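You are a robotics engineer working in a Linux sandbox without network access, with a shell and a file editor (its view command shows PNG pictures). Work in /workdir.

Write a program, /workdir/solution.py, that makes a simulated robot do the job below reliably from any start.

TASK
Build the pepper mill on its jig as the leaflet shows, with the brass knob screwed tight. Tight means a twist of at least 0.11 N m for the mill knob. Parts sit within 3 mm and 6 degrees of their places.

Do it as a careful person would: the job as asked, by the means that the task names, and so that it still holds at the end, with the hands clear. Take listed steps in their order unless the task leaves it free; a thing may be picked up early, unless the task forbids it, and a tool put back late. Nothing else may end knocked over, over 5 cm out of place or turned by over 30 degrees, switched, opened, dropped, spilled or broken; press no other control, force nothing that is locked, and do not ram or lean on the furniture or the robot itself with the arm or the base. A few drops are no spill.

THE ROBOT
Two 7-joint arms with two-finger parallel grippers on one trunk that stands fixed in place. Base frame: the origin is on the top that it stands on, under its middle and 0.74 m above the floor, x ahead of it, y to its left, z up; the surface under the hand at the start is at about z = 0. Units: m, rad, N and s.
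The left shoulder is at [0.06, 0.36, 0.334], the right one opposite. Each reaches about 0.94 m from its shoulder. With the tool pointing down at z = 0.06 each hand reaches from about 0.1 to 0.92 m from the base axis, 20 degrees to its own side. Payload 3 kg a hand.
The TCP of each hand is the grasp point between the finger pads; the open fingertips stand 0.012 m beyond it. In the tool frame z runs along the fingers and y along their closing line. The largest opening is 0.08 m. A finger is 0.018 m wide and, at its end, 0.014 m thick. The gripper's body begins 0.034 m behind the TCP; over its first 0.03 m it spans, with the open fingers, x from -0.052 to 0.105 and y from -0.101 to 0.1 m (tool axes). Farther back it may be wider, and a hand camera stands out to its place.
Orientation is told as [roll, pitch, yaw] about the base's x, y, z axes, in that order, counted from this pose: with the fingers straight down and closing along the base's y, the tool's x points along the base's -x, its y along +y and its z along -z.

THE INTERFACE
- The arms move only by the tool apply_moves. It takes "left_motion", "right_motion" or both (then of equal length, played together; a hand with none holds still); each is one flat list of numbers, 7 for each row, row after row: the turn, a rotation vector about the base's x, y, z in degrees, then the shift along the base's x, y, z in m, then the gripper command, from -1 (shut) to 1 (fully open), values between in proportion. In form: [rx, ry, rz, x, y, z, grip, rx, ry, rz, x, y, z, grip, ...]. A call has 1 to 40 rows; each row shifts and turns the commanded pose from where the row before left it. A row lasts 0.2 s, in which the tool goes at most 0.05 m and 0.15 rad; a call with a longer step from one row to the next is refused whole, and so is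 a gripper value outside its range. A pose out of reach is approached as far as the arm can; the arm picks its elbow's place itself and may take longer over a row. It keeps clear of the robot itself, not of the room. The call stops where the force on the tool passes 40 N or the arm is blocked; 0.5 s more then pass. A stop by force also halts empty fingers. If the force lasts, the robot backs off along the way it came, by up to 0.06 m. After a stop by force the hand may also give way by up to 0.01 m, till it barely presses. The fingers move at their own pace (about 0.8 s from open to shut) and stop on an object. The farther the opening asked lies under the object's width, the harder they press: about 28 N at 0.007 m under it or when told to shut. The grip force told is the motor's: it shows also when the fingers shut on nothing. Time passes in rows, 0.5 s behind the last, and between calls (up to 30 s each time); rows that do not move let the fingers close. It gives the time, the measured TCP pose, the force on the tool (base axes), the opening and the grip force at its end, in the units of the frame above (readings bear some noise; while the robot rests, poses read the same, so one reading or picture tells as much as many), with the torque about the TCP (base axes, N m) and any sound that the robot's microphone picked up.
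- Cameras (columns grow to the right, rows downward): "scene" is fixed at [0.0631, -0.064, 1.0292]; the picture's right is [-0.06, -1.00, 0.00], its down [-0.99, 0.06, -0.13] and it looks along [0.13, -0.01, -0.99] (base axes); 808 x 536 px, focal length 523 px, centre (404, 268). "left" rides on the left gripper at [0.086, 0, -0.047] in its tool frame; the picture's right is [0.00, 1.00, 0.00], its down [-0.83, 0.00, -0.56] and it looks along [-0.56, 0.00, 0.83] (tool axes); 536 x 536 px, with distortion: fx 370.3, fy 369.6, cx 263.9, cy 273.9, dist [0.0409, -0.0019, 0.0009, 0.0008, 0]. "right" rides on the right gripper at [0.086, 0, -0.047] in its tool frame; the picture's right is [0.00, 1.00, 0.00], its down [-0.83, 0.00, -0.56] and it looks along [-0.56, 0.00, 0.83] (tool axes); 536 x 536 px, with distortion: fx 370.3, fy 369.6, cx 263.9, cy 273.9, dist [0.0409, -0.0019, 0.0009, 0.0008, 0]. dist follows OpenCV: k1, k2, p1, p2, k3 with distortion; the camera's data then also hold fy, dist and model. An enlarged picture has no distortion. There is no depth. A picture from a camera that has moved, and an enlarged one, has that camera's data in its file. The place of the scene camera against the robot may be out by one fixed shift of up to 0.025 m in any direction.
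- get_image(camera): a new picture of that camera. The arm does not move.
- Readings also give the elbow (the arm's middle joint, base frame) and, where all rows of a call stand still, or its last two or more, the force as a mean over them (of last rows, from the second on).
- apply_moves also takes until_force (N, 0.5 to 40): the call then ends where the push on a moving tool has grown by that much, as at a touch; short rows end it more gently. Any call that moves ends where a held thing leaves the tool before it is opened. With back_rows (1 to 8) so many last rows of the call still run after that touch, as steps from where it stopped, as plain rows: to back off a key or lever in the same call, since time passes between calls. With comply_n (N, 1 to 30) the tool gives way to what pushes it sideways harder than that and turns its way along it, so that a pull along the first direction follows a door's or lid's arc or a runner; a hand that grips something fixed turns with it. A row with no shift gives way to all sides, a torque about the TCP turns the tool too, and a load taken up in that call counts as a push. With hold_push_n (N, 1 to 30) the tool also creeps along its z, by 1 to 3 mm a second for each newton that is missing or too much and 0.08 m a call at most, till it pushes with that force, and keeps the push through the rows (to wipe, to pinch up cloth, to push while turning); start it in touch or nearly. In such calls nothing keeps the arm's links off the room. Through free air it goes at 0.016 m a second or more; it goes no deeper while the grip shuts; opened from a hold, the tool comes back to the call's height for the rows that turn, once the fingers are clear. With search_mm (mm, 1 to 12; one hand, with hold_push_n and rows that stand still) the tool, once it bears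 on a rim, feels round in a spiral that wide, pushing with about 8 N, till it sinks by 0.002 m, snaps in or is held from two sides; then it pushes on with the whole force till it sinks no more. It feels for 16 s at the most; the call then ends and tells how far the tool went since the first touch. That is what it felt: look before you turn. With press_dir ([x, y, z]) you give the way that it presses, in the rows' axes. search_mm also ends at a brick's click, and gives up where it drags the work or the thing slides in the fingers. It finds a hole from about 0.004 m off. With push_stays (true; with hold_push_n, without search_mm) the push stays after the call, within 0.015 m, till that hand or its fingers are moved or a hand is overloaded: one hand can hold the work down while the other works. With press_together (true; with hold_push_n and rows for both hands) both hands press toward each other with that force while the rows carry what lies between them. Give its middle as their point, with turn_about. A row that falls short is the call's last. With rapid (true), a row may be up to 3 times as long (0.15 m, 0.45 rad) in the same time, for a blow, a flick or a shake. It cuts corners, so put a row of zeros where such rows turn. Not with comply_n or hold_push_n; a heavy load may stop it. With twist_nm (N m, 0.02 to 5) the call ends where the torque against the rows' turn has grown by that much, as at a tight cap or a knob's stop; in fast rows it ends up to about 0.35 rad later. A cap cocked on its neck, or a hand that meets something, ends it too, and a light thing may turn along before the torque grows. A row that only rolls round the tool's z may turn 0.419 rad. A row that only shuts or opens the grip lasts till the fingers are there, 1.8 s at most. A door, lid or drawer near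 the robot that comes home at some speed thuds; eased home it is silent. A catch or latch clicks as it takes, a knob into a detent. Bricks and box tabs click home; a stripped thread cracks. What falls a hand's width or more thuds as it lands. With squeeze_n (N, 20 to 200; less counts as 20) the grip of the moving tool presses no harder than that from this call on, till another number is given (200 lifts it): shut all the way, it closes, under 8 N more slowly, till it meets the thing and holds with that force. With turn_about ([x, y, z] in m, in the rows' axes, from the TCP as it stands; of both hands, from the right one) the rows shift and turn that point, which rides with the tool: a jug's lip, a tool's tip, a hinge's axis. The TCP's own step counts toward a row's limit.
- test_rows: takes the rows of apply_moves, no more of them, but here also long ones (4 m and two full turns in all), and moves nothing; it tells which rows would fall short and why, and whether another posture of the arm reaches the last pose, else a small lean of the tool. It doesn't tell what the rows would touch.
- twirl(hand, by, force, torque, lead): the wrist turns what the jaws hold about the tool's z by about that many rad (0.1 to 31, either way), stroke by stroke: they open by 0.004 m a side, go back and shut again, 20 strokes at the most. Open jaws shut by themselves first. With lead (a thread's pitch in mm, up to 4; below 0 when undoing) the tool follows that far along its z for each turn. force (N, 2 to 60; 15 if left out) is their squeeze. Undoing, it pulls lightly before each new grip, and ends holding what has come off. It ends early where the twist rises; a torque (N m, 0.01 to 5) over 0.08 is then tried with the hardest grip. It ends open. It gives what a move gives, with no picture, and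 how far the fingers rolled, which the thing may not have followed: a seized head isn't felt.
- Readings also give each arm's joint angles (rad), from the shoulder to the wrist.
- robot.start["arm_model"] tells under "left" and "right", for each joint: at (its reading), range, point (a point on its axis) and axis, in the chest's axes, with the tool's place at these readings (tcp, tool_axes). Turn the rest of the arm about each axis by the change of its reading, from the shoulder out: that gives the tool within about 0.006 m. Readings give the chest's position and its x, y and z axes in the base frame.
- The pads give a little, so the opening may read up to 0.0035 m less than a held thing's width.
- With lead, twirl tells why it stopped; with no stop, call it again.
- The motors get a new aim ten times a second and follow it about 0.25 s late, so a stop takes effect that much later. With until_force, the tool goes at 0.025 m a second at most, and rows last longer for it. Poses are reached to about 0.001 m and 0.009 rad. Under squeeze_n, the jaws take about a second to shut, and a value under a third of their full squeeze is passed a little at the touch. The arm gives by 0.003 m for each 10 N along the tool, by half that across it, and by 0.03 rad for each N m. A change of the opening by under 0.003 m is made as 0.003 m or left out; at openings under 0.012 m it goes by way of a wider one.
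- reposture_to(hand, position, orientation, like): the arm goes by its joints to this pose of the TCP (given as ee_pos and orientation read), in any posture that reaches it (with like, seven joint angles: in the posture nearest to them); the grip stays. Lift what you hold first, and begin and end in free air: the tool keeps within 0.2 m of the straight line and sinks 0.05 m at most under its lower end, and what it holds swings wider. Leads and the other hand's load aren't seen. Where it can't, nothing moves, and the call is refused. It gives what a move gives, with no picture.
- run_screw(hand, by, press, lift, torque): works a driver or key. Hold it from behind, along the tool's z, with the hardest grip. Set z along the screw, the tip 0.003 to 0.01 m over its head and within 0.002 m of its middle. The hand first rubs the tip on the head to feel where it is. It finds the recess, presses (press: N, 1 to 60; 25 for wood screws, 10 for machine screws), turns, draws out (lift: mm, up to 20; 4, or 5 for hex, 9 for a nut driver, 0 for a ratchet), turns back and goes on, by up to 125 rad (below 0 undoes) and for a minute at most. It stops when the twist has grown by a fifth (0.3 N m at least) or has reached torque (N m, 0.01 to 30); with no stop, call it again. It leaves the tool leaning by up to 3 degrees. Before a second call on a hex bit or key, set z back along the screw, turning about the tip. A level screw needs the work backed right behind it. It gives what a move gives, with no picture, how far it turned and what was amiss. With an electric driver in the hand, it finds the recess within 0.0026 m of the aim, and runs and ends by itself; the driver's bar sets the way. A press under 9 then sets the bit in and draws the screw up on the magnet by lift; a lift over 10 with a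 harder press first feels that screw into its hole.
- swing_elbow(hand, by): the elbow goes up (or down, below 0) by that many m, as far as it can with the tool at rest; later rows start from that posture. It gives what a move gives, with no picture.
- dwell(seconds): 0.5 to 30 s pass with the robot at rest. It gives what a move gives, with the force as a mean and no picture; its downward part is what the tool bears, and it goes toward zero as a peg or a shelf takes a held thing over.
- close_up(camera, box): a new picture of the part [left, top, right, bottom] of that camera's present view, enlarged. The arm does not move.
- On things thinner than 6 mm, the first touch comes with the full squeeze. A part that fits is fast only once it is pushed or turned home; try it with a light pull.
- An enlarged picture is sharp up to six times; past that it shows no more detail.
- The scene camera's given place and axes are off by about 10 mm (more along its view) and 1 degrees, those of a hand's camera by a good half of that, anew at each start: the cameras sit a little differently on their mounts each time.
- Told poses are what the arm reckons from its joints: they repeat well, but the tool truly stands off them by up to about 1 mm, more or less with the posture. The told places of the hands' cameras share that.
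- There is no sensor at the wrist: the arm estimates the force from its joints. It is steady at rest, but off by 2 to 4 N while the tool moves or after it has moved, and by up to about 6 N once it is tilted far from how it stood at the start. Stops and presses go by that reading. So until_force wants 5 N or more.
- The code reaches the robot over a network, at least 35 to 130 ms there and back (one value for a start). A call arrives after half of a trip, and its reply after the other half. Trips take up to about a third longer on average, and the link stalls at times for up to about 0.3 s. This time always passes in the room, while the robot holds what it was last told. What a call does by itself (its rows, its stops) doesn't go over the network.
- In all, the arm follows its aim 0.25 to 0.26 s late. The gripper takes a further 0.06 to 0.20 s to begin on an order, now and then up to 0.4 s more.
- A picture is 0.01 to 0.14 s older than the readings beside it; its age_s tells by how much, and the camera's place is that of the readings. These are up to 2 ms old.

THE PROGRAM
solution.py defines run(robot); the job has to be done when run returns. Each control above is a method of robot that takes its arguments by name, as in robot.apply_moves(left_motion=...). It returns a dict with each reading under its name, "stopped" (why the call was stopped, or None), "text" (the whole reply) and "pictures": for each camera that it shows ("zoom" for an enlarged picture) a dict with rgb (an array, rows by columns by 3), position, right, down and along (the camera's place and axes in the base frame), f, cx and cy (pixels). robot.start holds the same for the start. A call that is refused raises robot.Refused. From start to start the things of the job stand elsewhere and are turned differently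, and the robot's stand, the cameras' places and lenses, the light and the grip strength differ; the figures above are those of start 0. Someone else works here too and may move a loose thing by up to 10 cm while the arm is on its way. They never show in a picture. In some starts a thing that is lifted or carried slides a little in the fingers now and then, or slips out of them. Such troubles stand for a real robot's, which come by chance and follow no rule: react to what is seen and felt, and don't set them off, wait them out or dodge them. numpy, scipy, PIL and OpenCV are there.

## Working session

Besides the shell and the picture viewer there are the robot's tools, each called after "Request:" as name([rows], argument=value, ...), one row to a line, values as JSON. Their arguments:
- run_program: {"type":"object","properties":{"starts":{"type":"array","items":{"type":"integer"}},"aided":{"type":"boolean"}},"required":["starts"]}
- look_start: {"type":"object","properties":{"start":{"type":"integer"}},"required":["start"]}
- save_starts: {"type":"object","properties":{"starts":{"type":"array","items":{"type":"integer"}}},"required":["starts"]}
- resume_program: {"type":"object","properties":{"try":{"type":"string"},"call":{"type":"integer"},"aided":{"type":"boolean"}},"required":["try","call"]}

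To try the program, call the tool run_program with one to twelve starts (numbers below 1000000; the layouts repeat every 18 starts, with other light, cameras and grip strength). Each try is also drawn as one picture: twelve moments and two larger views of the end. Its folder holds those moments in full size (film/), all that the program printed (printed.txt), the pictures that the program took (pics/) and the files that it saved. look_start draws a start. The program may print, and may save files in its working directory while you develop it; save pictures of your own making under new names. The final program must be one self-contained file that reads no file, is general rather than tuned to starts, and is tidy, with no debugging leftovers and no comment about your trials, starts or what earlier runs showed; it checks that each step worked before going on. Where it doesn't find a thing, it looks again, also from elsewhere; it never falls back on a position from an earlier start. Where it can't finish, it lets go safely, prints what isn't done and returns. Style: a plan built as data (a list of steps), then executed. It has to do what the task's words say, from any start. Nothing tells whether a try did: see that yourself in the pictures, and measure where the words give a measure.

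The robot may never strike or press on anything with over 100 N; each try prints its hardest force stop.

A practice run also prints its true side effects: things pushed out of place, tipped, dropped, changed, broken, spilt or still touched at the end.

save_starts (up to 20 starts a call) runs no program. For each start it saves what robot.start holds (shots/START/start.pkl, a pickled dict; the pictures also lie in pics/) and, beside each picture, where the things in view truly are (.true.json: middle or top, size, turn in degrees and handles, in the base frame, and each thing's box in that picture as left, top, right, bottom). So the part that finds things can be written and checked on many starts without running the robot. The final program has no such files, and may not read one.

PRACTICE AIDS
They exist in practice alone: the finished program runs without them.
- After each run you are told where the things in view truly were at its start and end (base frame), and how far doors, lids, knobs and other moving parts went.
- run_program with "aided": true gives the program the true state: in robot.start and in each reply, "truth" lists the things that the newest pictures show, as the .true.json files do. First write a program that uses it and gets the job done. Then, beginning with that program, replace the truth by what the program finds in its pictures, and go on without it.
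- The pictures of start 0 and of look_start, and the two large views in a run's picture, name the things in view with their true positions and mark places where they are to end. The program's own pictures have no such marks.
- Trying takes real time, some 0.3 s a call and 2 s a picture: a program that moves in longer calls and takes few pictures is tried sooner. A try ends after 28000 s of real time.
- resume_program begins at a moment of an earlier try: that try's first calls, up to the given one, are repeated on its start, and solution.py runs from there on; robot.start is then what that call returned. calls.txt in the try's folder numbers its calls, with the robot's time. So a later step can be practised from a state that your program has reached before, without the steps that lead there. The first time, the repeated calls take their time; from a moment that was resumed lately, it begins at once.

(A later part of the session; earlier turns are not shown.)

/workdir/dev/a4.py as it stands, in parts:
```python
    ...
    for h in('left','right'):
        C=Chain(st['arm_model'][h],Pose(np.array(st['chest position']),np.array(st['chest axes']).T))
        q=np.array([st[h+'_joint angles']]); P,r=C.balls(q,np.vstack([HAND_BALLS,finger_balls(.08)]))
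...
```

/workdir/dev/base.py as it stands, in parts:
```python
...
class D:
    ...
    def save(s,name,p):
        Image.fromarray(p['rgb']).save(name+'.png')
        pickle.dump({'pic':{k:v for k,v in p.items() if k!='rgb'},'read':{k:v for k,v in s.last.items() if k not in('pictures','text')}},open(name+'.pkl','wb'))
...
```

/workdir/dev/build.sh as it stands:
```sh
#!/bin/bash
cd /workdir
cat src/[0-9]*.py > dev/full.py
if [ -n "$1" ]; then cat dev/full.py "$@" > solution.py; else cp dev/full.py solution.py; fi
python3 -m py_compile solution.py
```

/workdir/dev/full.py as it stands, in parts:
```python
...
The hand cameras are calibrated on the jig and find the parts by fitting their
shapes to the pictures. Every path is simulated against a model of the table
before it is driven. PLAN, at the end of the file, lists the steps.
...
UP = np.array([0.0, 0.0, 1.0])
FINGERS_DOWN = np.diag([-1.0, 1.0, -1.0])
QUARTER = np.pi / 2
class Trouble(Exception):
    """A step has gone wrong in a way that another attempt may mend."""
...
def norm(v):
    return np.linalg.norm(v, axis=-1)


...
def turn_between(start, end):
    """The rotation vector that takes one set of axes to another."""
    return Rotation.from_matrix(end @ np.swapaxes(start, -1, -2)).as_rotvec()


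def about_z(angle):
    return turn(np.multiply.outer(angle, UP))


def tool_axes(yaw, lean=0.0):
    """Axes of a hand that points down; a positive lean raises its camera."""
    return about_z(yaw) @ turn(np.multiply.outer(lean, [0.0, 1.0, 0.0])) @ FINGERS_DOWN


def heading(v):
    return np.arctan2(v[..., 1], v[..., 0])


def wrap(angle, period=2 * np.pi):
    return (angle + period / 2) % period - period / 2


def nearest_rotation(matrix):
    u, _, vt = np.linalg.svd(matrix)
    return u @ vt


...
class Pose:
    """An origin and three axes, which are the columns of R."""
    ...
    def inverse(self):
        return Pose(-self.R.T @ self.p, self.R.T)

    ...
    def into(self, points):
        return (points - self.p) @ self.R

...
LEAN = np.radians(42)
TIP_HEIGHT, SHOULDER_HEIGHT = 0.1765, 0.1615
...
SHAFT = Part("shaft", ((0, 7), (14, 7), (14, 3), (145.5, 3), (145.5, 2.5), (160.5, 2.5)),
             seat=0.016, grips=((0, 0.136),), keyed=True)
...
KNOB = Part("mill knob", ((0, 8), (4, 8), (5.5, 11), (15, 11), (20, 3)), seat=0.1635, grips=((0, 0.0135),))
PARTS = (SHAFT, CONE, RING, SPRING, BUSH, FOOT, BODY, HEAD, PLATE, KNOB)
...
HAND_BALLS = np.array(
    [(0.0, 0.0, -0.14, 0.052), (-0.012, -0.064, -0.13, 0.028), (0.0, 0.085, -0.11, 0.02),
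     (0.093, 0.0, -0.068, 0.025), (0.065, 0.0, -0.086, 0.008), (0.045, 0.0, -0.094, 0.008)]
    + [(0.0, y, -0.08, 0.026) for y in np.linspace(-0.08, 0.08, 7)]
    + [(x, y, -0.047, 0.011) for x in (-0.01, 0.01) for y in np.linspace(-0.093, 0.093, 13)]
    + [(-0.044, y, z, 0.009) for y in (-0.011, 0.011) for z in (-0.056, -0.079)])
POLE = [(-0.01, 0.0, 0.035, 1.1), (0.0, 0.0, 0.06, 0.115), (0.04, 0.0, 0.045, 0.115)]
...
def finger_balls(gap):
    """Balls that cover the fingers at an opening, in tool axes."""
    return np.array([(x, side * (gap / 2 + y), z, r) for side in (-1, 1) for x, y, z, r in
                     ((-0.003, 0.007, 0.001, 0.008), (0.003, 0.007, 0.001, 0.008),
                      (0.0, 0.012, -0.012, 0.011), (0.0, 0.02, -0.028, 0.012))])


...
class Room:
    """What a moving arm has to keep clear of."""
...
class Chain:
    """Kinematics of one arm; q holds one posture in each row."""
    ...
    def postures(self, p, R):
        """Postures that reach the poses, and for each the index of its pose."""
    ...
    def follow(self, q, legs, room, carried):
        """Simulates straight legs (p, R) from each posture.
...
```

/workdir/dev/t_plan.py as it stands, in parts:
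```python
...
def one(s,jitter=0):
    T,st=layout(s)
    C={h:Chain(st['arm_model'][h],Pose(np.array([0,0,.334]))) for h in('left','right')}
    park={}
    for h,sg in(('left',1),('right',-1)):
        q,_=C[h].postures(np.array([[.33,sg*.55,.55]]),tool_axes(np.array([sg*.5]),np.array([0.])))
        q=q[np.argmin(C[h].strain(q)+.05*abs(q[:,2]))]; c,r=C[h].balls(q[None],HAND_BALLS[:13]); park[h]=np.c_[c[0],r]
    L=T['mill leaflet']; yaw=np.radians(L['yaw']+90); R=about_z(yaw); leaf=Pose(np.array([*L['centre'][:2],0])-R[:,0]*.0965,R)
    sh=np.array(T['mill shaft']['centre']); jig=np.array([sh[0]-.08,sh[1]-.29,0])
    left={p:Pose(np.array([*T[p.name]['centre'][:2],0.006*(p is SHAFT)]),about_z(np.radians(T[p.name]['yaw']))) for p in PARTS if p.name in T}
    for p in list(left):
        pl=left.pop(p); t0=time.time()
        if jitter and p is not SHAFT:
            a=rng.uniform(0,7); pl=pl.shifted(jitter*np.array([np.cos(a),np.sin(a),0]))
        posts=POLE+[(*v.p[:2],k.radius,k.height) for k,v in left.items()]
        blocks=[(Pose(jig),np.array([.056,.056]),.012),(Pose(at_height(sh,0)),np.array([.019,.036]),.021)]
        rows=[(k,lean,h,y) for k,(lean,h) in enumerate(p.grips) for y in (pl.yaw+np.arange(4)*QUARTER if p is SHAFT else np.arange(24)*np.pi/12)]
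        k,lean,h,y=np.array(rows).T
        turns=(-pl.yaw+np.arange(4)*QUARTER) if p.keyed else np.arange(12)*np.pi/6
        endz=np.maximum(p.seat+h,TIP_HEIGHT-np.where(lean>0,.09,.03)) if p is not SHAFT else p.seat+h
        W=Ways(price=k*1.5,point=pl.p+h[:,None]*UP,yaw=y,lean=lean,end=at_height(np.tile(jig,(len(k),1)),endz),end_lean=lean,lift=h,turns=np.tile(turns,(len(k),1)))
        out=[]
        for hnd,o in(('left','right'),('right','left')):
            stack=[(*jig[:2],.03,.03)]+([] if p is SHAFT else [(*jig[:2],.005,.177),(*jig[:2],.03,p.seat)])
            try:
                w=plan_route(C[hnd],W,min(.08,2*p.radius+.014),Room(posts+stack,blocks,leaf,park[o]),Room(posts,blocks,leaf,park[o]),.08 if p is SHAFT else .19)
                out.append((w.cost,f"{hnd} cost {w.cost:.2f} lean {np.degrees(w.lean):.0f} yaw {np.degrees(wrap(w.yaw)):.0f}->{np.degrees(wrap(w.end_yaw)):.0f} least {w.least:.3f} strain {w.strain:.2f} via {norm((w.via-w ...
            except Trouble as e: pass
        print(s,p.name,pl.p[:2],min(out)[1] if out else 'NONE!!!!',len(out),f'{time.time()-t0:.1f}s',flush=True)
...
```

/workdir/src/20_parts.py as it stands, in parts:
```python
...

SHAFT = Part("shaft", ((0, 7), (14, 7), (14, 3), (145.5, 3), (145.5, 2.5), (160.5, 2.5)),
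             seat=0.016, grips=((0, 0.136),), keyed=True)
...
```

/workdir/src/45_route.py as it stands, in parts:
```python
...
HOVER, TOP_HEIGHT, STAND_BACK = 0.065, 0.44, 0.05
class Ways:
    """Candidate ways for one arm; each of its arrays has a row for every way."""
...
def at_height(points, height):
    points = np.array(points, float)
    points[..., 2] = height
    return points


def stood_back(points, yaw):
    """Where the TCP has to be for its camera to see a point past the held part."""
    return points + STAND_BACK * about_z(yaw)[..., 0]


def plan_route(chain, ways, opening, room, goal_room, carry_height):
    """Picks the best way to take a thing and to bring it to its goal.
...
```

```bash
cd /workdir; cat > src/30_view.py <<'E'
# ---------------------------------------------------------------- pictures

def camera_pose(picture):
    axes = np.array([picture["right"], picture["down"], picture["along"]]).T
    return Pose(np.array(picture["position"]), nearest_rotation(axes))


class View:
    """A picture without distortion from a camera that rides on a tool."""

    def __init__(self, picture, tool, mount):
        self.rgb, self.tool, self.camera = picture["rgb"], tool, tool @ mount
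        self.f, self.centre = picture["f"], np.array([picture["cx"], picture["cy"]])


E
cat > src/50_arm.py <<'E'


# ----------------------------------------------------------------- the arm

OPEN = 0.08


class Dropped(Trouble):
    """The held part has left the fingers."""


class Arm:
    """One arm with its gripper and its camera."""

    def __init__(self, robot, side):
        start = robot.start
        self.robot, self.side, self.outward = robot, side, 1 if side == "left" else -1
        chest = Pose(np.array(start["chest position"]), nearest_rotation(np.array(start["chest axes"]).T))
        self.chain = Chain(start["arm_model"][side], chest)
        self.read(start)
        self.lens = start["pictures"][side]
        self.mount = self.told_mount = self.pose.inverse() @ camera_pose(self.lens)
        self.opening, self.holding, self.way_out = OPEN, None, []

    def read(self, reply):
        axes = Rotation.from_euler("xyz", reply[f"{self.side}_orientation"]).as_matrix()
        self.pose = Pose(np.array(reply[f"{self.side}_ee_pos"]), axes @ FINGERS_DOWN)
        self.q = np.array(reply[f"{self.side}_joint angles"])
        self.gap = reply[f"{self.side}_finger_gap"]
        self.force = np.array(reply[f"{self.side}_wrist_force"])
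        return reply

    def play(self, rows, **options):
        """Plays rows of turn and shift; tells whether they ran to their end."""
        grip = 2 * self.opening / OPEN - 1
        for first in range(0, len(rows), 40):
            motion = [float(v) for row in rows[first:first + 40]
                      for v in (*np.degrees(row[:3]), *row[3:], grip)]
            reply = self.read(self.robot.apply_moves(**{f"{self.side}_motion": motion}, **options))
            if self.holding and ("left the tool" in (reply["stopped"] or "") or self.gap < 0.003):
                part, self.holding = self.holding, None
                raise Dropped(f"the {part.name} slipped out of the fingers")
            if reply["stopped"]:
                return False
        return True

    def rows_to(self, goal, pace):
        step = np.r_[turn_between(self.pose.R, goal.R), goal.p - self.pose.p]
        count = int(max(norm(step[3:]) / pace, norm(step[:3]) / min(0.14, 10 * pace))) + 1
        return [step / count] * count + [np.zeros(6)]

    def is_at(self, goal):
        return norm(goal.p - self.pose.p) < 0.003 and norm(turn_between(self.pose.R, goal.R)) < 0.03

    def move(self, goal, pace=0.04):
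        """Goes straight to a pose through free air."""
        for _ in range(2):
            if not self.play(self.rows_to(goal, pace)):
                raise Trouble(f"the {self.side} arm was stopped on its way")
            if self.is_at(goal):
                return
        raise Trouble(f"the {self.side} arm fell short")

    def feel(self, goal, pace=0.004, force=7):
        """Goes slowly toward a pose; tells whether it got there without a touch."""
        return self.play(self.rows_to(goal, pace), until_force=force)

    def set_opening(self, opening):
        self.opening = opening
        self.play([np.zeros(6)] * 2)

    def reposture(self, q):
        pose = self.chain.pose(q)
        angles = Rotation.from_matrix(pose.R @ FINGERS_DOWN).as_euler("xyz")
        try:
            reply = self.robot.reposture_to(hand=self.side, position=pose.p.tolist(),
                                            orientation=angles.tolist(), like=q.tolist())
        except self.robot.Refused as refusal:
            raise Trouble(f"the {self.side} arm can't change its posture: {refusal}") from refusal
        if self.read(reply)["stopped"]:
            raise Trouble(f"the {self.side} arm was stopped while changing its posture")

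    def station(self, point, yaw, lean):
        """Goes by its joints to an easy posture at a pose high over the table."""
        q, _ = self.chain.postures(np.array([point]), tool_axes(yaw, lean)[None])
        q = q[np.argmin(self.chain.strain(q) + 0.1 * np.abs(q[:, 2]))]
        if np.abs(q - self.q).max() > 0.15:
            self.reposture(q)

    def park(self):
        self.station([0.33, 0.55 * self.outward, 0.55], 0.5 * self.outward, 0.0)

    def withdraw(self):
        while self.way_out:
            self.move(self.way_out.pop(0))

    def balls(self):
        centres, radii = self.chain.balls(self.q[None], HAND_BALLS[:13])
        return np.c_[centres[0], radii]

    def look(self, point=None, reach=0.0):
        """The camera's whole view, or an enlarged one of what is near a point."""
        height, width = self.lens["rgb"].shape[:2]
        box = [0, 0, width, height]
        if point is not None:
            x, y, depth = (self.pose @ self.mount).into(point)
            half = np.clip(self.lens["f"] * reach / max(depth, 0.02), height / 12, height / 2)
            middle = [self.lens["cx"], self.lens["cy"]] + self.lens["f"] * np.array([x, y]) / max(depth, 0.02)
            middle = np.clip(middle, half, [width - half, height - half])
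            box = [int(round(v)) for v in (*(middle - half), *(middle + half))]
        picture = self.robot.close_up(camera=self.side, box=box)["pictures"]["zoom"]
        return View(picture, camera_pose(picture) @ self.told_mount.inverse(), self.mount)
E
cat > dev/spy.py <<'E'


import pickle, time
from PIL import Image
np.set_printoptions(precision=4, suppress=True, linewidth=200)
class Spy:
    """dev: keeps the truth, logs stops and sounds"""
    def __init__(s, robot):
        s._r, s.start, s.Refused, s.truth, s.t, s.n, s.fresh = robot, robot.start, robot.Refused, {}, 0, 0, {}
        s._note('start', robot.start)
    def _note(s, name, r):
        s.t = r.get('t', s.t)
        if 'truth' in r and r.get('pictures'):
            T = r['truth']; T = T if isinstance(T, list) else T['things']
            s.fresh = {t['name']: t for t in T}; s.truth.update(s.fresh)
        if r.get('stopped'): print(f'   [{s.n}] STOP', r['stopped'], r.get('left_wrist_force'), r.get('right_wrist_force'))
        if r.get('heard'): print(f'   [{s.n}] HEARD', r['heard'])
        if name in ('twirl', 'run_screw'): print(f'   [{s.n}]', [l for l in r['text'].split('\n') if l.split('_')[0] not in ('left', 'right') and 'chest' not in l])
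        s.last = r
        return r
    def __getattr__(s, name):
        def call(**k):
            s.n += 1
            return s._note(name, getattr(s._r, name)(**k))
        return call
_look = Arm.look
def look(self, point=None, reach=0.0, tag=None):
    v = _look(self, point, reach); r = self.robot
    name = f'v{r.n:04d}_{tag or getattr(r, "tag", "")}'.replace(' ', '-')
    Image.fromarray(v.rgb).save(name + '.png', compress_level=1)
    m = self.mount
    pickle.dump(dict(side=self.side, f=v.f, cx=v.centre[0], cy=v.centre[1], tool=(v.tool.p, v.tool.R), mount=(m.p, m.R), told=(self.told_mount.p, self.told_mount.R),
                     truth=r.fresh, gap=self.gap, q=self.q, point=point, reach=reach, ee=(self.pose.p, self.pose.R), other=self.other.q if hasattr(self, 'other') else None), open(name + '.pkl', 'wb'))
    return v
Arm.look = look
E
cat > dev/m1.py <<'E'

def tpose(t, part):
    return Pose(np.array([*t['centre'][:2], t['foot_top_z'][0]]), about_z(np.radians(t['yaw'])))
def run(robot):
    r = Spy(robot); A = {h: Arm(r, h) for h in ('left', 'right')}
    A['left'].other, A['right'].other = A['right'], A['left']
    for a in A.values(): a.move(Pose(at_height(a.pose.p, 0.42), a.pose.R))
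    for a in A.values(): a.park()
    for a in A.values(): a.station([.34, .25 * a.outward, .52], 0., np.radians(25))
    for a in A.values():
        a.look(tag='survey')
        for p in PARTS:
            if p.name in r.truth and (r.truth[p.name]['centre'][1] * a.outward > -0.02): a.look(np.array(r.truth[p.name]['centre']), .045 if p is not SHAFT else .09, tag='far ' + p.name)
    T = r.truth
    L = T['mill leaflet']; R = about_z(np.radians(L['yaw'] + 90)); leaf = Pose(np.array([*L['centre'][:2], 0]) - R[:, 0] * .0965, R)
    sh = np.array(T['shaft' if 'shaft' in T else 'mill shaft']['centre']); jig = np.array([sh[0] - .08, sh[1] - .29, 0])
    for a in A.values(): a.look(jig + .03 * UP, .07, tag='far jig')
    for a in A.values(): a.park()
    for a in A.values():
        base = heading(jig - a.chain.shoulder) * .5
        a.station(at_height(jig, .44), base, 0.)
        for dy, lean, dist in ((0, 0, .3), (-1.2, 0, .19), (-.6, LEAN, .19), (.6, LEAN, .19), (1.2, 0, .19)):
            Rt = tool_axes(base + dy, lean); cam = Rt @ a.mount.R
            goal = Pose(jig + .03 * UP - dist * cam[:, 2] - Rt @ a.mount.p, Rt)
            room = Room(POLE + [(*sh[:2], .01, .17)], [], leaf, a.other.balls())
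            q, least, strain = a.chain.follow(a.q[None], [(goal.p[None], goal.R[None])], room, finger_balls(.08))
            print(a.side, 'cal', dy, lean, least, strain)
            if least[0] > .01: a.move(goal); a.look(jig + .03 * UP, .03, tag='cal')
        a.move(Pose(at_height(a.pose.p, .44), a.pose.R)); a.park()
    left = {p: tpose(T[p.name], p) for p in PARTS if p.name in T}
    for p in PARTS:
        pl = left.pop(p); print('==', p.name, f't={r.t:.0f} call {r.n}')
        for attempt in range(2):
            posts = POLE + [(*v.p[:2], k.radius, k.height) for k, v in left.items()]
            blocks = [(Pose(jig), np.array([.056, .056]), .012), (Pose(at_height(sh, 0)), np.array([.019, .036]), .021)]
            rows = [(k, lean, h, y) for k, (lean, h) in enumerate(p.grips) for y in (pl.yaw + np.arange(4) * QUARTER if p is SHAFT else np.arange(24) * np.pi / 12)]
            k, lean, h, y = np.array(rows).T
            turns = (-pl.yaw + np.arange(4) * QUARTER) if p.keyed else np.arange(12) * np.pi / 6
            endz = np.maximum(p.seat + h, TIP_HEIGHT - np.where(lean > 0, .09, .03)) if p is not SHAFT else p.seat + h
            W = Ways(price=k * 1.5, point=pl.p + h[:, None] * UP, yaw=y, lean=lean, end=at_height(np.tile(jig, (len(k), 1)), endz), end_lean=lean, lift=h, turns=np.tile(turns, (len(k), 1)))
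            out = []; opening = min(.08, 2 * p.radius + .014); carry = .08 if p is SHAFT else .19
            stack = [(*jig[:2], .02, .03)] + ([] if p is SHAFT else [(*jig[:2], .005, .177), (*jig[:2], .03, p.seat)])
            for a in A.values():
                try: out.append((plan_route(a.chain, W, opening, Room(posts + stack, blocks, leaf, a.other.balls()), Room(posts, blocks, leaf, a.other.balls()), carry), a))
                except Trouble: pass
            w, a = min(out, key=lambda o: o[0].cost)
            print(a.side, f'cost {w.cost:.2f} lean {np.degrees(w.lean):.0f} yaw {np.degrees(wrap(w.yaw)):.0f}->{np.degrees(wrap(w.end_yaw)):.0f} least {w.least:.3f}')
            a.other.park(); a.reposture(w.top_q); R = tool_axes(w.yaw, w.lean)
            a.look(tag='top ' + p.name)
            a.move(Pose(w.via, R)); a.move(Pose(w.point + HOVER * UP, R))
            a.look(tag='hoverfull ' + p.name)
            now = tpose(r.truth[p.name], p)
            if norm(now.p - pl.p) < .004 and p.name in r.fresh: break
            print('MOVED', pl.p, now.p); a.move(Pose(w.via, R)); a.move(Pose(at_height(w.via, TOP_HEIGHT), R)); a.look(tag='moved'); pl = tpose(r.truth[p.name], p)
        a.look(pl.p + p.height / 2 * UP, max(p.radius, p.height / 2) * 1.5, tag='hover ' + p.name)
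        a.set_opening(opening)
        ok = a.feel(Pose(w.point, R)); a.set_opening(0.); a.holding = p
        print('gripped', ok, a.gap, a.pose.p - w.point)
        a.move(Pose(w.point + HOVER * UP, R)); a.move(Pose(w.via, R))
        R = tool_axes(w.end_yaw, w.end_lean); over = at_height(w.end, carry + w.lift)
        a.move(Pose(stood_back(over, w.end_yaw), R))
        c = a.pose.p + (p.height / 2 - w.lift) * UP
        a.look(c if p is not SHAFT else a.pose.p - .128 * UP, max(p.radius, p.height / 2) * 1.4 if p is not SHAFT else .02, tag='held ' + p.name)
        t = r.truth[p.name]; off = np.array(t['centre']) - c; print('held off', off, t['tilt'], t['yaw'], p.name in r.fresh)
        a.look(tag='lookfull ' + p.name)
        if p is SHAFT: a.look(jig + .03 * UP, .03, tag='socket')
        else: a.look(jig + .17 * UP, .012, tag='tip ' + p.name); print('shaft', r.truth['mill shaft'])
        off[2] = 0; off *= norm(off) > .0013
        entry = .03 if p is SHAFT else TIP_HEIGHT
        a.move(Pose(over - off, R)); a.move(Pose(at_height(w.end, entry + .005 + w.lift) - off, R))
        ok = a.feel(Pose(w.end - off - .002 * UP * (w.end[2] < p.seat + w.lift + 1e-6), R), pace=.003)
        print('lowered', ok, 'bottom z', a.pose.p[2] - w.lift, 'seat', p.seat, 'force', a.force, 'xy', a.pose.p[:2] - jig[:2] + off[:2])
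        if p is KNOB:
            a.holding = None
            for k in range(6):
                z = a.pose.p[2]; rep = a.read(r.twirl(hand=a.side, by=31, force=15, torque=0.16, lead=0.8)); print('twirl', a.pose.p[2] - z, a.pose.p[2] - w.lift, a.gap)
                if 'twist' in rep['text'] and a.pose.p[2] - z > -.002: break
        a.holding = None; a.set_opening(OPEN)
        a.move(Pose(at_height(a.pose.p, over[2] + .02), a.pose.R), pace=.02)
        for k, back in enumerate((0., .06)):
            if k: a.move(Pose(stood_back(a.pose.p, w.end_yaw), a.pose.R))
            a.look(jig + (p.seat + p.height / 2) * UP, max(p.radius, p.height / 2) * 1.5, tag=f'seat{k} ' + p.name)
        t = r.truth[p.name]; print('seat', np.array(t['centre'][:2]) - jig[:2], t['foot_top_z'], t['tilt'], t['yaw'], p.name in r.fresh)
        a.move(Pose(at_height(a.pose.p, TOP_HEIGHT), a.pose.R))
    for a in A.values(): a.park()
E
dev/build.sh dev/spy.py dev/m1.py
```

```text
(no output)
```

Request:
run_program(starts=[1,3,11], aided=true)

```text
start 1: the program crashed; ended at 61 s after 47 calls; force stops 0; side effects: none; picture: runs/009_start1/film.png
truly, at the start (base frame, m): mill shaft middle [0.42, 0.31, 0.086], turned -90.0 degrees; grinding cone middle [0.174, 0.243, 0.009], turned -100.0 degrees; grinding ring middle [0.171, -0.21, 0.009], turned 39.0 degrees; guide bush middle [0.403, -0.228, 0.005], turned -43.0 degrees; mill foot middle [0.165, -0.027, 0.03], turned -49.0 degrees; mill body middle [0.258, 0.164, 0.03], turned 67.0 degrees; mill head middle [0.26, -0.164, 0.019], turned 177.0 degrees; drive plate middle [0.351, 0.122, 0.004], turned -30.0 degrees; mill knob middle [0.34, -0.333, 0.01], turned -83.0 degrees; mill leaflet middle [0.597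, 0.09, 0.133], turned -88.0 degrees
truly, at the end (base frame, m): mill shaft middle [0.42, 0.31, 0.086], turned -90.0 degrees; grinding cone middle [0.174, 0.243, 0.009], turned -100.0 degrees; grinding ring middle [0.171, -0.21, 0.009], turned 39.0 degrees; guide bush middle [0.403, -0.228, 0.005], turned -43.0 degrees; mill foot middle [0.165, -0.027, 0.03], turned -49.0 degrees; mill body middle [0.258, 0.164, 0.03], turned 67.0 degrees; mill head middle [0.26, -0.164, 0.019], turned 177.0 degrees; drive plate middle [0.351, 0.122, 0.004], turned -30.0 degrees; mill knob middle [0.34, -0.333, 0.01], turned -83.0 degrees
left cal 0 0 [0.1517] [0.]
left cal -1.2 0 [0.1274] [0.]
left cal -0.6 0.7330382858376184 [0.0832] [0.0225]
left cal 0.6 0.7330382858376184 [0.026] [0.0274]
left cal 1.2 0 [0.0607] [0.]
right cal 0 0 [0.0749] [0.]
right cal -1.2 0 [0.0793] [0.0302]
right cal -0.6 0.7330382858376184 [0.0259] [0.0256]
right cal 0.6 0.7330382858376184 [0.0272] [0.1292]
right cal 1.2 0 [0.088] [0.1296]
Traceback (most recent call last):
  File "solution.py", line 630, in run
    pl = left.pop(p); print('==', p.name, f't={r.t:.0f} call {r.n}')
KeyError: Part(name='shaft', outside=((0, 7), (14, 7), (14, 3), (145.5, 3), (145.5, 2.5), (160.5, 2.5)), bore=(), seat=0.016, grips=((0, 0.136),), keyed=True)

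start 3: the program crashed; ended at 58 s after 47 calls; force stops 0; side effects: none; picture: runs/009_start3/film.png
truly, at the start (base frame, m): mill shaft middle [0.42, 0.26, 0.086], turned -90.0 degrees; grinding cone middle [0.286, 0.18, 0.009], turned 152.0 degrees; grinding ring middle [0.387, -0.309, 0.009], turned 156.0 degrees; spring middle [0.344, 0.15, 0.007], turned -174.0 degrees; guide bush middle [0.237, -0.354, 0.005], turned -39.0 degrees; mill foot middle [0.419, 0.098, 0.03], turned -70.0 degrees; mill body middle [0.497, 0.326, 0.03], turned -142.0 degrees; mill head middle [0.13, -0.038, 0.019], turned -19.0 degrees; drive plate middle [0.159, 0.143, 0.004], turned -96.0 degrees; mill knob middle [0.425, -0.104, 0.01], turned -166.0 degrees; mill leaflet middle [0.621, -0.053, 0.133], turned -89.0 degrees
truly, at the end (base frame, m): mill shaft middle [0.42, 0.26, 0.086], turned -90.0 degrees; grinding cone middle [0.286, 0.18, 0.009], turned 152.0 degrees; grinding ring middle [0.387, -0.309, 0.009], turned 156.0 degrees; spring middle [0.344, 0.15, 0.007], turned -174.0 degrees; guide bush middle [0.237, -0.354, 0.005], turned -39.0 degrees; mill foot middle [0.419, 0.098, 0.03], turned -70.0 degrees; mill body middle [0.497, 0.326, 0.03], turned -142.0 degrees; mill head middle [0.13, -0.038, 0.019], turned -19.0 degrees; drive plate middle [0.159, 0.143, 0.004], turned -96.0 degrees; mill knob middle [0.425, -0.104, 0.01], turned -166.0 degrees
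left cal 0 0 [0.14] [0.]
left cal -1.2 0 [0.1461] [0.]
left cal -0.6 0.7330382858376184 [0.0961] [0.139]
left cal 0.6 0.7330382858376184 [0.0441] [0.142]
left cal 1.2 0 [0.0793] [0.]
right cal 0 0 [0.0855] [0.]
right cal -1.2 0 [0.0877] [0.0058]
right cal -0.6 0.7330382858376184 [0.0469] [0.0053]
right cal 0.6 0.7330382858376184 [0.0454] [0.0174]
right cal 1.2 0 [0.1062] [0.0186]
Traceback (most recent call last):
  File "solution.py", line 630, in run
    pl = left.pop(p); print('==', p.name, f't={r.t:.0f} call {r.n}')
KeyError: Part(name='shaft', outside=((0, 7), (14, 7), (14, 3), (145.5, 3), (145.5, 2.5), (160.5, 2.5)), bore=(), seat=0.016, grips=((0, 0.136),), keyed=True)

start 11: the program crashed; ended at 61 s after 47 calls; force stops 0; side effects: none; picture: runs/009_start11/film.png
truly, at the start (base frame, m): mill shaft middle [0.42, 0.31, 0.086], turned -90.0 degrees; grinding cone middle [0.339, 0.134, 0.009], turned -171.0 degrees; grinding ring middle [0.437, -0.127, 0.009], turned -130.0 degrees; spring middle [0.244, 0.267, 0.007], turned -140.0 degrees; guide bush middle [0.126, -0.141, 0.005], turned -132.0 degrees; mill foot middle [0.464, -0.334, 0.03], turned 30.0 degrees; mill body middle [0.491, 0.277, 0.03], turned 131.0 degrees; mill head middle [0.285, -0.14, 0.019], turned 143.0 degrees; drive plate middle [0.417, 0.163, 0.004], turned -159.0 degrees; mill knob middle [0.451, -0.02, 0.01], turned -27.0 degrees; mill leaflet middle [0.623, -0.014, 0.133], turned -89.0 degrees
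truly, at the end (base frame, m): mill shaft middle [0.42, 0.31, 0.086], turned -90.0 degrees; grinding cone middle [0.339, 0.134, 0.009], turned -171.0 degrees; grinding ring middle [0.437, -0.127, 0.009], turned -130.0 degrees; spring middle [0.244, 0.267, 0.007], turned -140.0 degrees; guide bush middle [0.126, -0.141, 0.005], turned -132.0 degrees; mill foot middle [0.464, -0.334, 0.03], turned 30.0 degrees; mill body middle [0.491, 0.277, 0.03], turned 131.0 degrees; mill head middle [0.285, -0.14, 0.019], turned 143.0 degrees; drive plate middle [0.417, 0.163, 0.004], turned -159.0 degrees; mill knob middle [0.451, -0.02, 0.01], turned -27.0 degrees
left cal 0 0 [0.152] [0.]
left cal -1.2 0 [0.1486] [0.]
left cal -0.6 0.7330382858376184 [0.1026] [0.0229]
left cal 0.6 0.7330382858376184 [0.0465] [0.0219]
left cal 1.2 0 [0.0809] [0.]
right cal 0 0 [0.0753] [0.]
right cal -1.2 0 [0.0784] [0.0296]
right cal -0.6 0.7330382858376184 [0.046] [0.0249]
right cal 0.6 0.7330382858376184 [0.0476] [0.1281]
right cal 1.2 0 [0.1071] [0.1336]
Traceback (most recent call last):
  File "solution.py", line 630, in run
    pl = left.pop(p); print('==', p.name, f't={r.t:.0f} call {r.n}')
KeyError: Part(name='shaft', outside=((0, 7), (14, 7), (14, 3), (145.5, 3), (145.5, 2.5), (160.5, 2.5)), bore=(), seat=0.016, grips=((0, 0.136),), keyed=True)
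```

```bash
cd /workdir; sed -i 's/SHAFT = Part("shaft"/SHAFT = Part("mill shaft"/' src/20_parts.py; ls runs/009_start1/ | grep png | tr '\n' ' '; dev/build.sh dev/spy.py dev/m1.py
```

```text
film.png v0007_survey.png v0008_far-grinding-cone.png v0009_far-spring.png v0010_far-mill-body.png v0011_far-drive-plate.png v0012_survey.png v0013_far-grinding-ring.png v0014_far-guide-bush.png v0015_far-mill-foot.png v0016_far-mill-head.png v0017_far-mill-knob.png v0018_far-jig.png v0019_far-jig.png v0024_cal.png v0026_cal.png v0028_cal.png v0030_cal.png v0032_cal.png v0037_cal.png v0039_cal.png v0041_cal.png v0043_cal.png v0045_cal.png 
```

Request:
run_program(starts=[1,3,11], aided=true)

```text
start 1: the program ran to its end; ended at 560 s after 293 calls; force stops 0; side effects: none; picture: runs/010_start1/film.png
truly, at the start (base frame, m): mill shaft middle [0.42, 0.31, 0.086], turned -90.0 degrees; grinding cone middle [0.174, 0.243, 0.009], turned -100.0 degrees; grinding ring middle [0.171, -0.21, 0.009], turned 39.0 degrees; guide bush middle [0.403, -0.228, 0.005], turned -43.0 degrees; mill foot middle [0.165, -0.027, 0.03], turned -49.0 degrees; mill body middle [0.258, 0.164, 0.03], turned 67.0 degrees; mill head middle [0.26, -0.164, 0.019], turned 177.0 degrees; drive plate middle [0.351, 0.122, 0.004], turned -30.0 degrees; mill knob middle [0.34, -0.333, 0.01], turned -83.0 degrees; mill leaflet middle [0.597, 0.09, 0.133], turned -88.0 degrees
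truly, at the end (base frame, m): mill foot middle [0.34, 0.021, 0.042], turned -49.0 degrees; mill body middle [0.34, 0.021, 0.094], turned 66.0 degrees; mill head middle [0.34, 0.021, 0.136], turned 177.0 degrees; drive plate middle [0.34, 0.021, 0.16], turned -3.0 degrees; mill knob middle [0.34, 0.021, 0.175], turned -76.0 degrees
-45->-45 least 0.021
gripped True 0.0532 [0.     0.0002 0.0014]
held off [ 0.0003 -0.0001 -0.0012] 0 178.0 True
shaft {'name': 'mill shaft', 'centre': [0.34, 0.02, 0.096], 'size': [0.014, 0.014, 0.161], 'yaw': -90.0, 'tilt': 0, 'foot_top_z': [0.016, 0.177]}
   [235] STOP stopped in row 24 (left hand): the force on the tool changed by as much as was asked; the commanded pose now lies on the row's line, as far along as the tool got [-0.4, 0.5, 2.1] [1.4, -1.9, -0.1]
lowered False bottom z 0.1182 seat 0.117 force [-0.4  0.5  2.1] xy [-0.0003 -0.0003]
seat [ 0. -0.] [0.117, 0.156] 0 178.0 True
== drive plate t=355 call 241
left cost 0.19 lean 0 yaw -75->-45 least 0.015
gripped True 0.029 [0.0001 0.0003 0.0013]
held off [-0.0008 -0.0001 -0.0013] 1 -1.0 True
shaft {'name': 'mill shaft', 'centre': [0.34, 0.02, 0.096], 'size': [0.014, 0.014, 0.161], 'yaw': -90.0, 'tilt': 0, 'foot_top_z': [0.016, 0.177]}
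   [259] STOP stopped in row 11 (left hand): the force on the tool changed by as much as was asked; the commanded pose now lies on the row's line, as far along as the tool got [-0.1, 0.2, 2.6] [1.1, -0.7, 0.5]
lowered False bottom z 0.1566 seat 0.155 force [-0.1  0.2  2.6] xy [ 0.0007 -0.0006]
seat [ 0. -0.] [0.156, 0.164] 0 0.0 True
== mill knob t=383 call 265
left cost 0.69 lean 0 yaw -45->-45 least 0.031
gripped True 0.0212 [-0.0002 -0.0003 -0.0005]
held off [-0.0011  0.0002 -0.0001] 1 -83.0 True
shaft {'name': 'mill shaft', 'centre': [0.34, 0.02, 0.096], 'size': [0.014, 0.014, 0.161], 'yaw': -90.0, 'tilt': 0, 'foot_top_z': [0.016, 0.177]}
   [283] STOP stopped in row 6 (left hand): the force on the tool changed by as much as was asked; the commanded pose now lies on the row's line, as far along as the tool got [0.7, -1.2, 3.7] [2.0, -0.7, -0.3]
lowered False bottom z 0.1689 seat 0.1635 force [ 0.7 -1.2  3.7] xy [ 0.0009 -0.0001]
   [284] ['t: 466.1', 'head pan, tilt: [-0.082, 1.162]', 'fingers rolled: 19.024', 'strokes: 7']
twirl -0.0022999999999999965 0.1666 0.0345
   [285] ['t: 525.7', 'head pan, tilt: [-0.082, 1.162]', 'fingers rolled: 15.708', 'strokes: 6']
twirl -0.003700000000000009 0.1629 0.0343
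   [286] STOP the twist at the wrist rose to the torque asked for [-1.2, 0.2, 1.0] [2.0, -0.8, -0.4]
   [286] ['t: 550.3', 'head pan, tilt: [-0.082, 1.162]', 'fingers rolled: 2.496', 'strokes: 3', 'stopped: the twist at the wrist rose to the torque asked for']
twirl -0.00020000000000000573 0.16269999999999998 0.0345
seat [0.    0.001] [0.164, 0.185] 0 -76.0 True

start 3: the program ran to its end; ended at 561 s after 294 calls; force stops 1, the hardest at 40 N; side effects: none; picture: runs/010_start3/film.png
truly, at the start (base frame, m): mill shaft middle [0.42, 0.26, 0.086], turned -90.0 degrees; grinding cone middle [0.286, 0.18, 0.009], turned 152.0 degrees; grinding ring middle [0.387, -0.309, 0.009], turned 156.0 degrees; spring middle [0.344, 0.15, 0.007], turned -174.0 degrees; guide bush middle [0.237, -0.354, 0.005], turned -39.0 degrees; mill foot middle [0.419, 0.098, 0.03], turned -70.0 degrees; mill body middle [0.497, 0.326, 0.03], turned -142.0 degrees; mill head middle [0.13, -0.038, 0.019], turned -19.0 degrees; drive plate middle [0.159, 0.143, 0.004], turned -96.0 degrees; mill knob middle [0.425, -0.104, 0.01], turned -166.0 degrees; mill leaflet middle [0.621, -0.053, 0.133], turned -89.0 degrees
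truly, at the end (base frame, m): mill foot middle [0.34, -0.03, 0.042], turned -66.0 degrees; mill body middle [0.34, -0.03, 0.094], turned -142.0 degrees; mill head middle [0.34, -0.03, 0.136], turned -18.0 degrees; drive plate middle [0.341, -0.03, 0.16], turned -90.0 degrees; mill knob middle [0.341, -0.03, 0.175], turned -131.0 degrees
es on the row's line, as far along as the tool got [-1.3, -0.2, 4.2] [0.5, -0.9, 0.9]
lowered False bottom z 0.1243 seat 0.117 force [-1.3 -0.2  4.2] xy [-0.0002 -0.001 ]
seat [ 0.    -0.001] [0.117, 0.156] 0 -17.0 True
== drive plate t=352 call 242
left cost 1.51 lean 42 yaw -45->-39 least 0.027
gripped True 0.0288 [-0.0003  0.0006  0.0006]
held off [ 0.0013 -0.0009 -0.001 ] 0 -90.0 True
shaft {'name': 'mill shaft', 'centre': [0.34, -0.03, 0.096], 'size': [0.014, 0.014, 0.161], 'yaw': -90.0, 'tilt': 0, 'foot_top_z': [0.016, 0.177]}
   [260] STOP stopped in row 11 (left hand): the force on the tool changed by as much as was asked; the commanded pose now lies on the row's line, as far along as the tool got [0.2, -0.3, 3.5] [0.6, -0.8, 0.4]
lowered False bottom z 0.1561 seat 0.155 force [ 0.2 -0.3  3.5] xy [ 0.0002 -0.0004]
seat [ 0. -0.] [0.156, 0.164] 0 -90.0 True
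== mill knob t=383 call 266
left cost 0.31 lean 0 yaw 0->30 least 0.019
   [274] STOP stopped in row 18 (left hand): the arm was blocked (forearm on something outside); the commanded pose is now the measured one [0.3, -0.6, 1.2] [0.5, -1.0, 0.3]
gripped False 0.0209 [ 0.0026 -0.0036  0.0071]
held off [-0.0025 -0.0006 -0.0068] 2 -136.0 True
shaft {'name': 'mill shaft', 'centre': [0.34, -0.03, 0.096], 'size': [0.014, 0.014, 0.161], 'yaw': -90.0, 'tilt': 0, 'foot_top_z': [0.016, 0.177]}
   [284] STOP stopped in row 4 (left hand): the force on the tool changed by as much as was asked; the commanded pose now lies on the row's line, as far along as the tool got [0.4, 0.1, 1.9] [0.3, -1.0, 1.2]
lowered False bottom z 0.176 seat 0.1635 force [0.4 0.1 1.9] xy [ 0.0004 -0.0005]
   [285] ['t: 468.7', 'hardest press of base, trunk or arm so far: 40 N', 'stops so far: 2, the hardest at 40 N', 'fingers rolled: 21.118', 'strokes: 7']
twirl -0.0024000000000000132 0.17359999999999998 0.0331
   [286] ['t: 529.0', 'hardest press of base, trunk or arm so far: 40 N', 'stops so far: 2, the hardest at 40 N', 'fingers rolled: 15.359', 'strokes: 6']
twirl -0.0020999999999999908 0.17149999999999999 0.0331
   [287] STOP the twist at the wrist rose to the torque asked for [0.5, 0.1, 1.5] [-0.2, -1.1, 0.5]
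   [287] ['t: 552.1', 'hardest press of base, trunk or arm so far: 40 N', 'stops so far: 2, the hardest at 40 N', 'fingers rolled: 1.641', 'strokes: 3', 'stopped: the twist at the wrist rose to the torque asked for']
twirl -0.00040000000000001146 0.17109999999999997 0.0331
seat [ 0.001 -0.   ] [0.164, 0.185] 0 -131.0 True

start 11: the program crashed; ended at 310 s after 204 calls; force stops 0; side effects: none; picture: runs/010_start11/film.png
truly, at the start (base frame, m): mill shaft middle [0.42, 0.31, 0.086], turned -90.0 degrees; grinding cone middle [0.339, 0.134, 0.009], turned -171.0 degrees; grinding ring middle [0.437, -0.127, 0.009], turned -130.0 degrees; spring middle [0.244, 0.267, 0.007], turned -140.0 degrees; guide bush middle [0.126, -0.141, 0.005], turned -132.0 degrees; mill foot middle [0.464, -0.334, 0.03], turned 30.0 degrees; mill body middle [0.491, 0.277, 0.03], turned 131.0 degrees; mill head middle [0.285, -0.14, 0.019], turned 143.0 degrees; drive plate middle [0.417, 0.163, 0.004], turned -159.0 degrees; mill knob middle [0.451, -0.02, 0.01], turned -27.0 degrees; mill leaflet middle [0.623, -0.014, 0.133], turned -89.0 degrees
truly, at the end (base frame, m): mill shaft middle [0.34, 0.02, 0.096], turned -89.0 degrees; guide bush middle [0.339, 0.021, 0.067], turned -129.0 degrees; mill foot middle [0.34, 0.021, 0.042], turned 31.0 degrees; mill body middle [0.476, 0.248, 0.028], turned 132.0 degrees; mill head middle [0.285, -0.14, 0.019], turned 143.0 degrees; drive plate middle [0.417, 0.163, 0.004], turned -159.0 degrees; mill knob middle [0.451, -0.02, 0.01], turned -27.0 degrees; mill leaflet middle [0.623, -0.014, 0.133], turned -89.0 degrees
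121
left cost 0.00 lean 42 yaw -30->-30 least 0.039
gripped True 0.0122 [ 0.0009 -0.0003  0.0006]
held off [-0.0002  0.0001 -0.0005] 0 -140.0 True
shaft {'name': 'mill shaft', 'centre': [0.34, 0.02, 0.096], 'size': [0.014, 0.014, 0.161], 'yaw': -90.0, 'tilt': 0, 'foot_top_z': [0.016, 0.177]}
lowered True bottom z 0.0712 seat 0.048 force [ 1.1 -1.3  0.6] xy [ 0. -0.]
seat [0.    0.001] [0.048, 0.062] 0 -140.0 True
== guide bush t=211 call 145
left cost 0.03 lean 42 yaw 30->30 least 0.021
gripped True 0.0246 [0.0006 0.0004 0.0011]
held off [-0.0005 -0.0001 -0.0012] 1 -133.0 True
shaft {'name': 'mill shaft', 'centre': [0.34, 0.02, 0.096], 'size': [0.014, 0.014, 0.161], 'yaw': -90.0, 'tilt': 0, 'foot_top_z': [0.016, 0.177]}
lowered True bottom z 0.0704 seat 0.062 force [ 0.7 -2.3  1.7] xy [-0.0001  0.0002]
seat [-0.001 -0.   ] [0.062, 0.071] 0 -135.0 True
== mill foot t=250 call 169
left cost 0.58 lean 42 yaw 150->150 least 0.043
gripped True 0.0506 [ 0.0004 -0.0009  0.0031]
held off [-0.0017  0.0016 -0.0027] 4 31.0 True
shaft {'name': 'mill shaft', 'centre': [0.34, 0.02, 0.096], 'size': [0.014, 0.014, 0.161], 'yaw': -90.0, 'tilt': 0, 'foot_top_z': [0.016, 0.177]}
lowered True bottom z 0.042300000000000004 seat 0.012 force [1.1 0.9 0.8] xy [ 0.0003 -0.0002]
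seat [0.    0.001] [0.012, 0.072] 0 31.0 True
== mill body t=295 call 194
left cost 0.00 lean 42 yaw -150->-150 least 0.032
   [202] STOP stopped in row 18 (left hand): the force on the tool changed by as much as was asked; the commanded pose now lies on the row's line, as far along as the tool got [-0.6, 2.8, 0.5] [0.2, 0.8, 0.6]
gripped False 0.0432 [0.     0.0004 0.0045]
   [204] STOP stopped in row 3 (left hand): the held thing left the tool; the commanded pose is now the measured one [0.2, 2.3, 0.5] [0.3, 0.3, 0.4]
Traceback (most recent call last):
  File "solution.py", line 657, in run
    a.move(Pose(w.point + HOVER * UP, R)); a.move(Pose(w.via, R))
    ~~~~~~^^^^^^^^^^^^^^^^^^^^^^^^^^^^^^^
  File "solution.py", line 509, in move
    if not self.play(self.rows_to(goal, pace)):
           ~~~~~~~~~^^^^^^^^^^^^^^^^^^^^^^^^^^
  File "solution.py", line 493, in play
    raise Dropped(f"the {part.name} slipped out of the fingers")
<run_path>.Dropped: the mill body slipped out of the fingers
```

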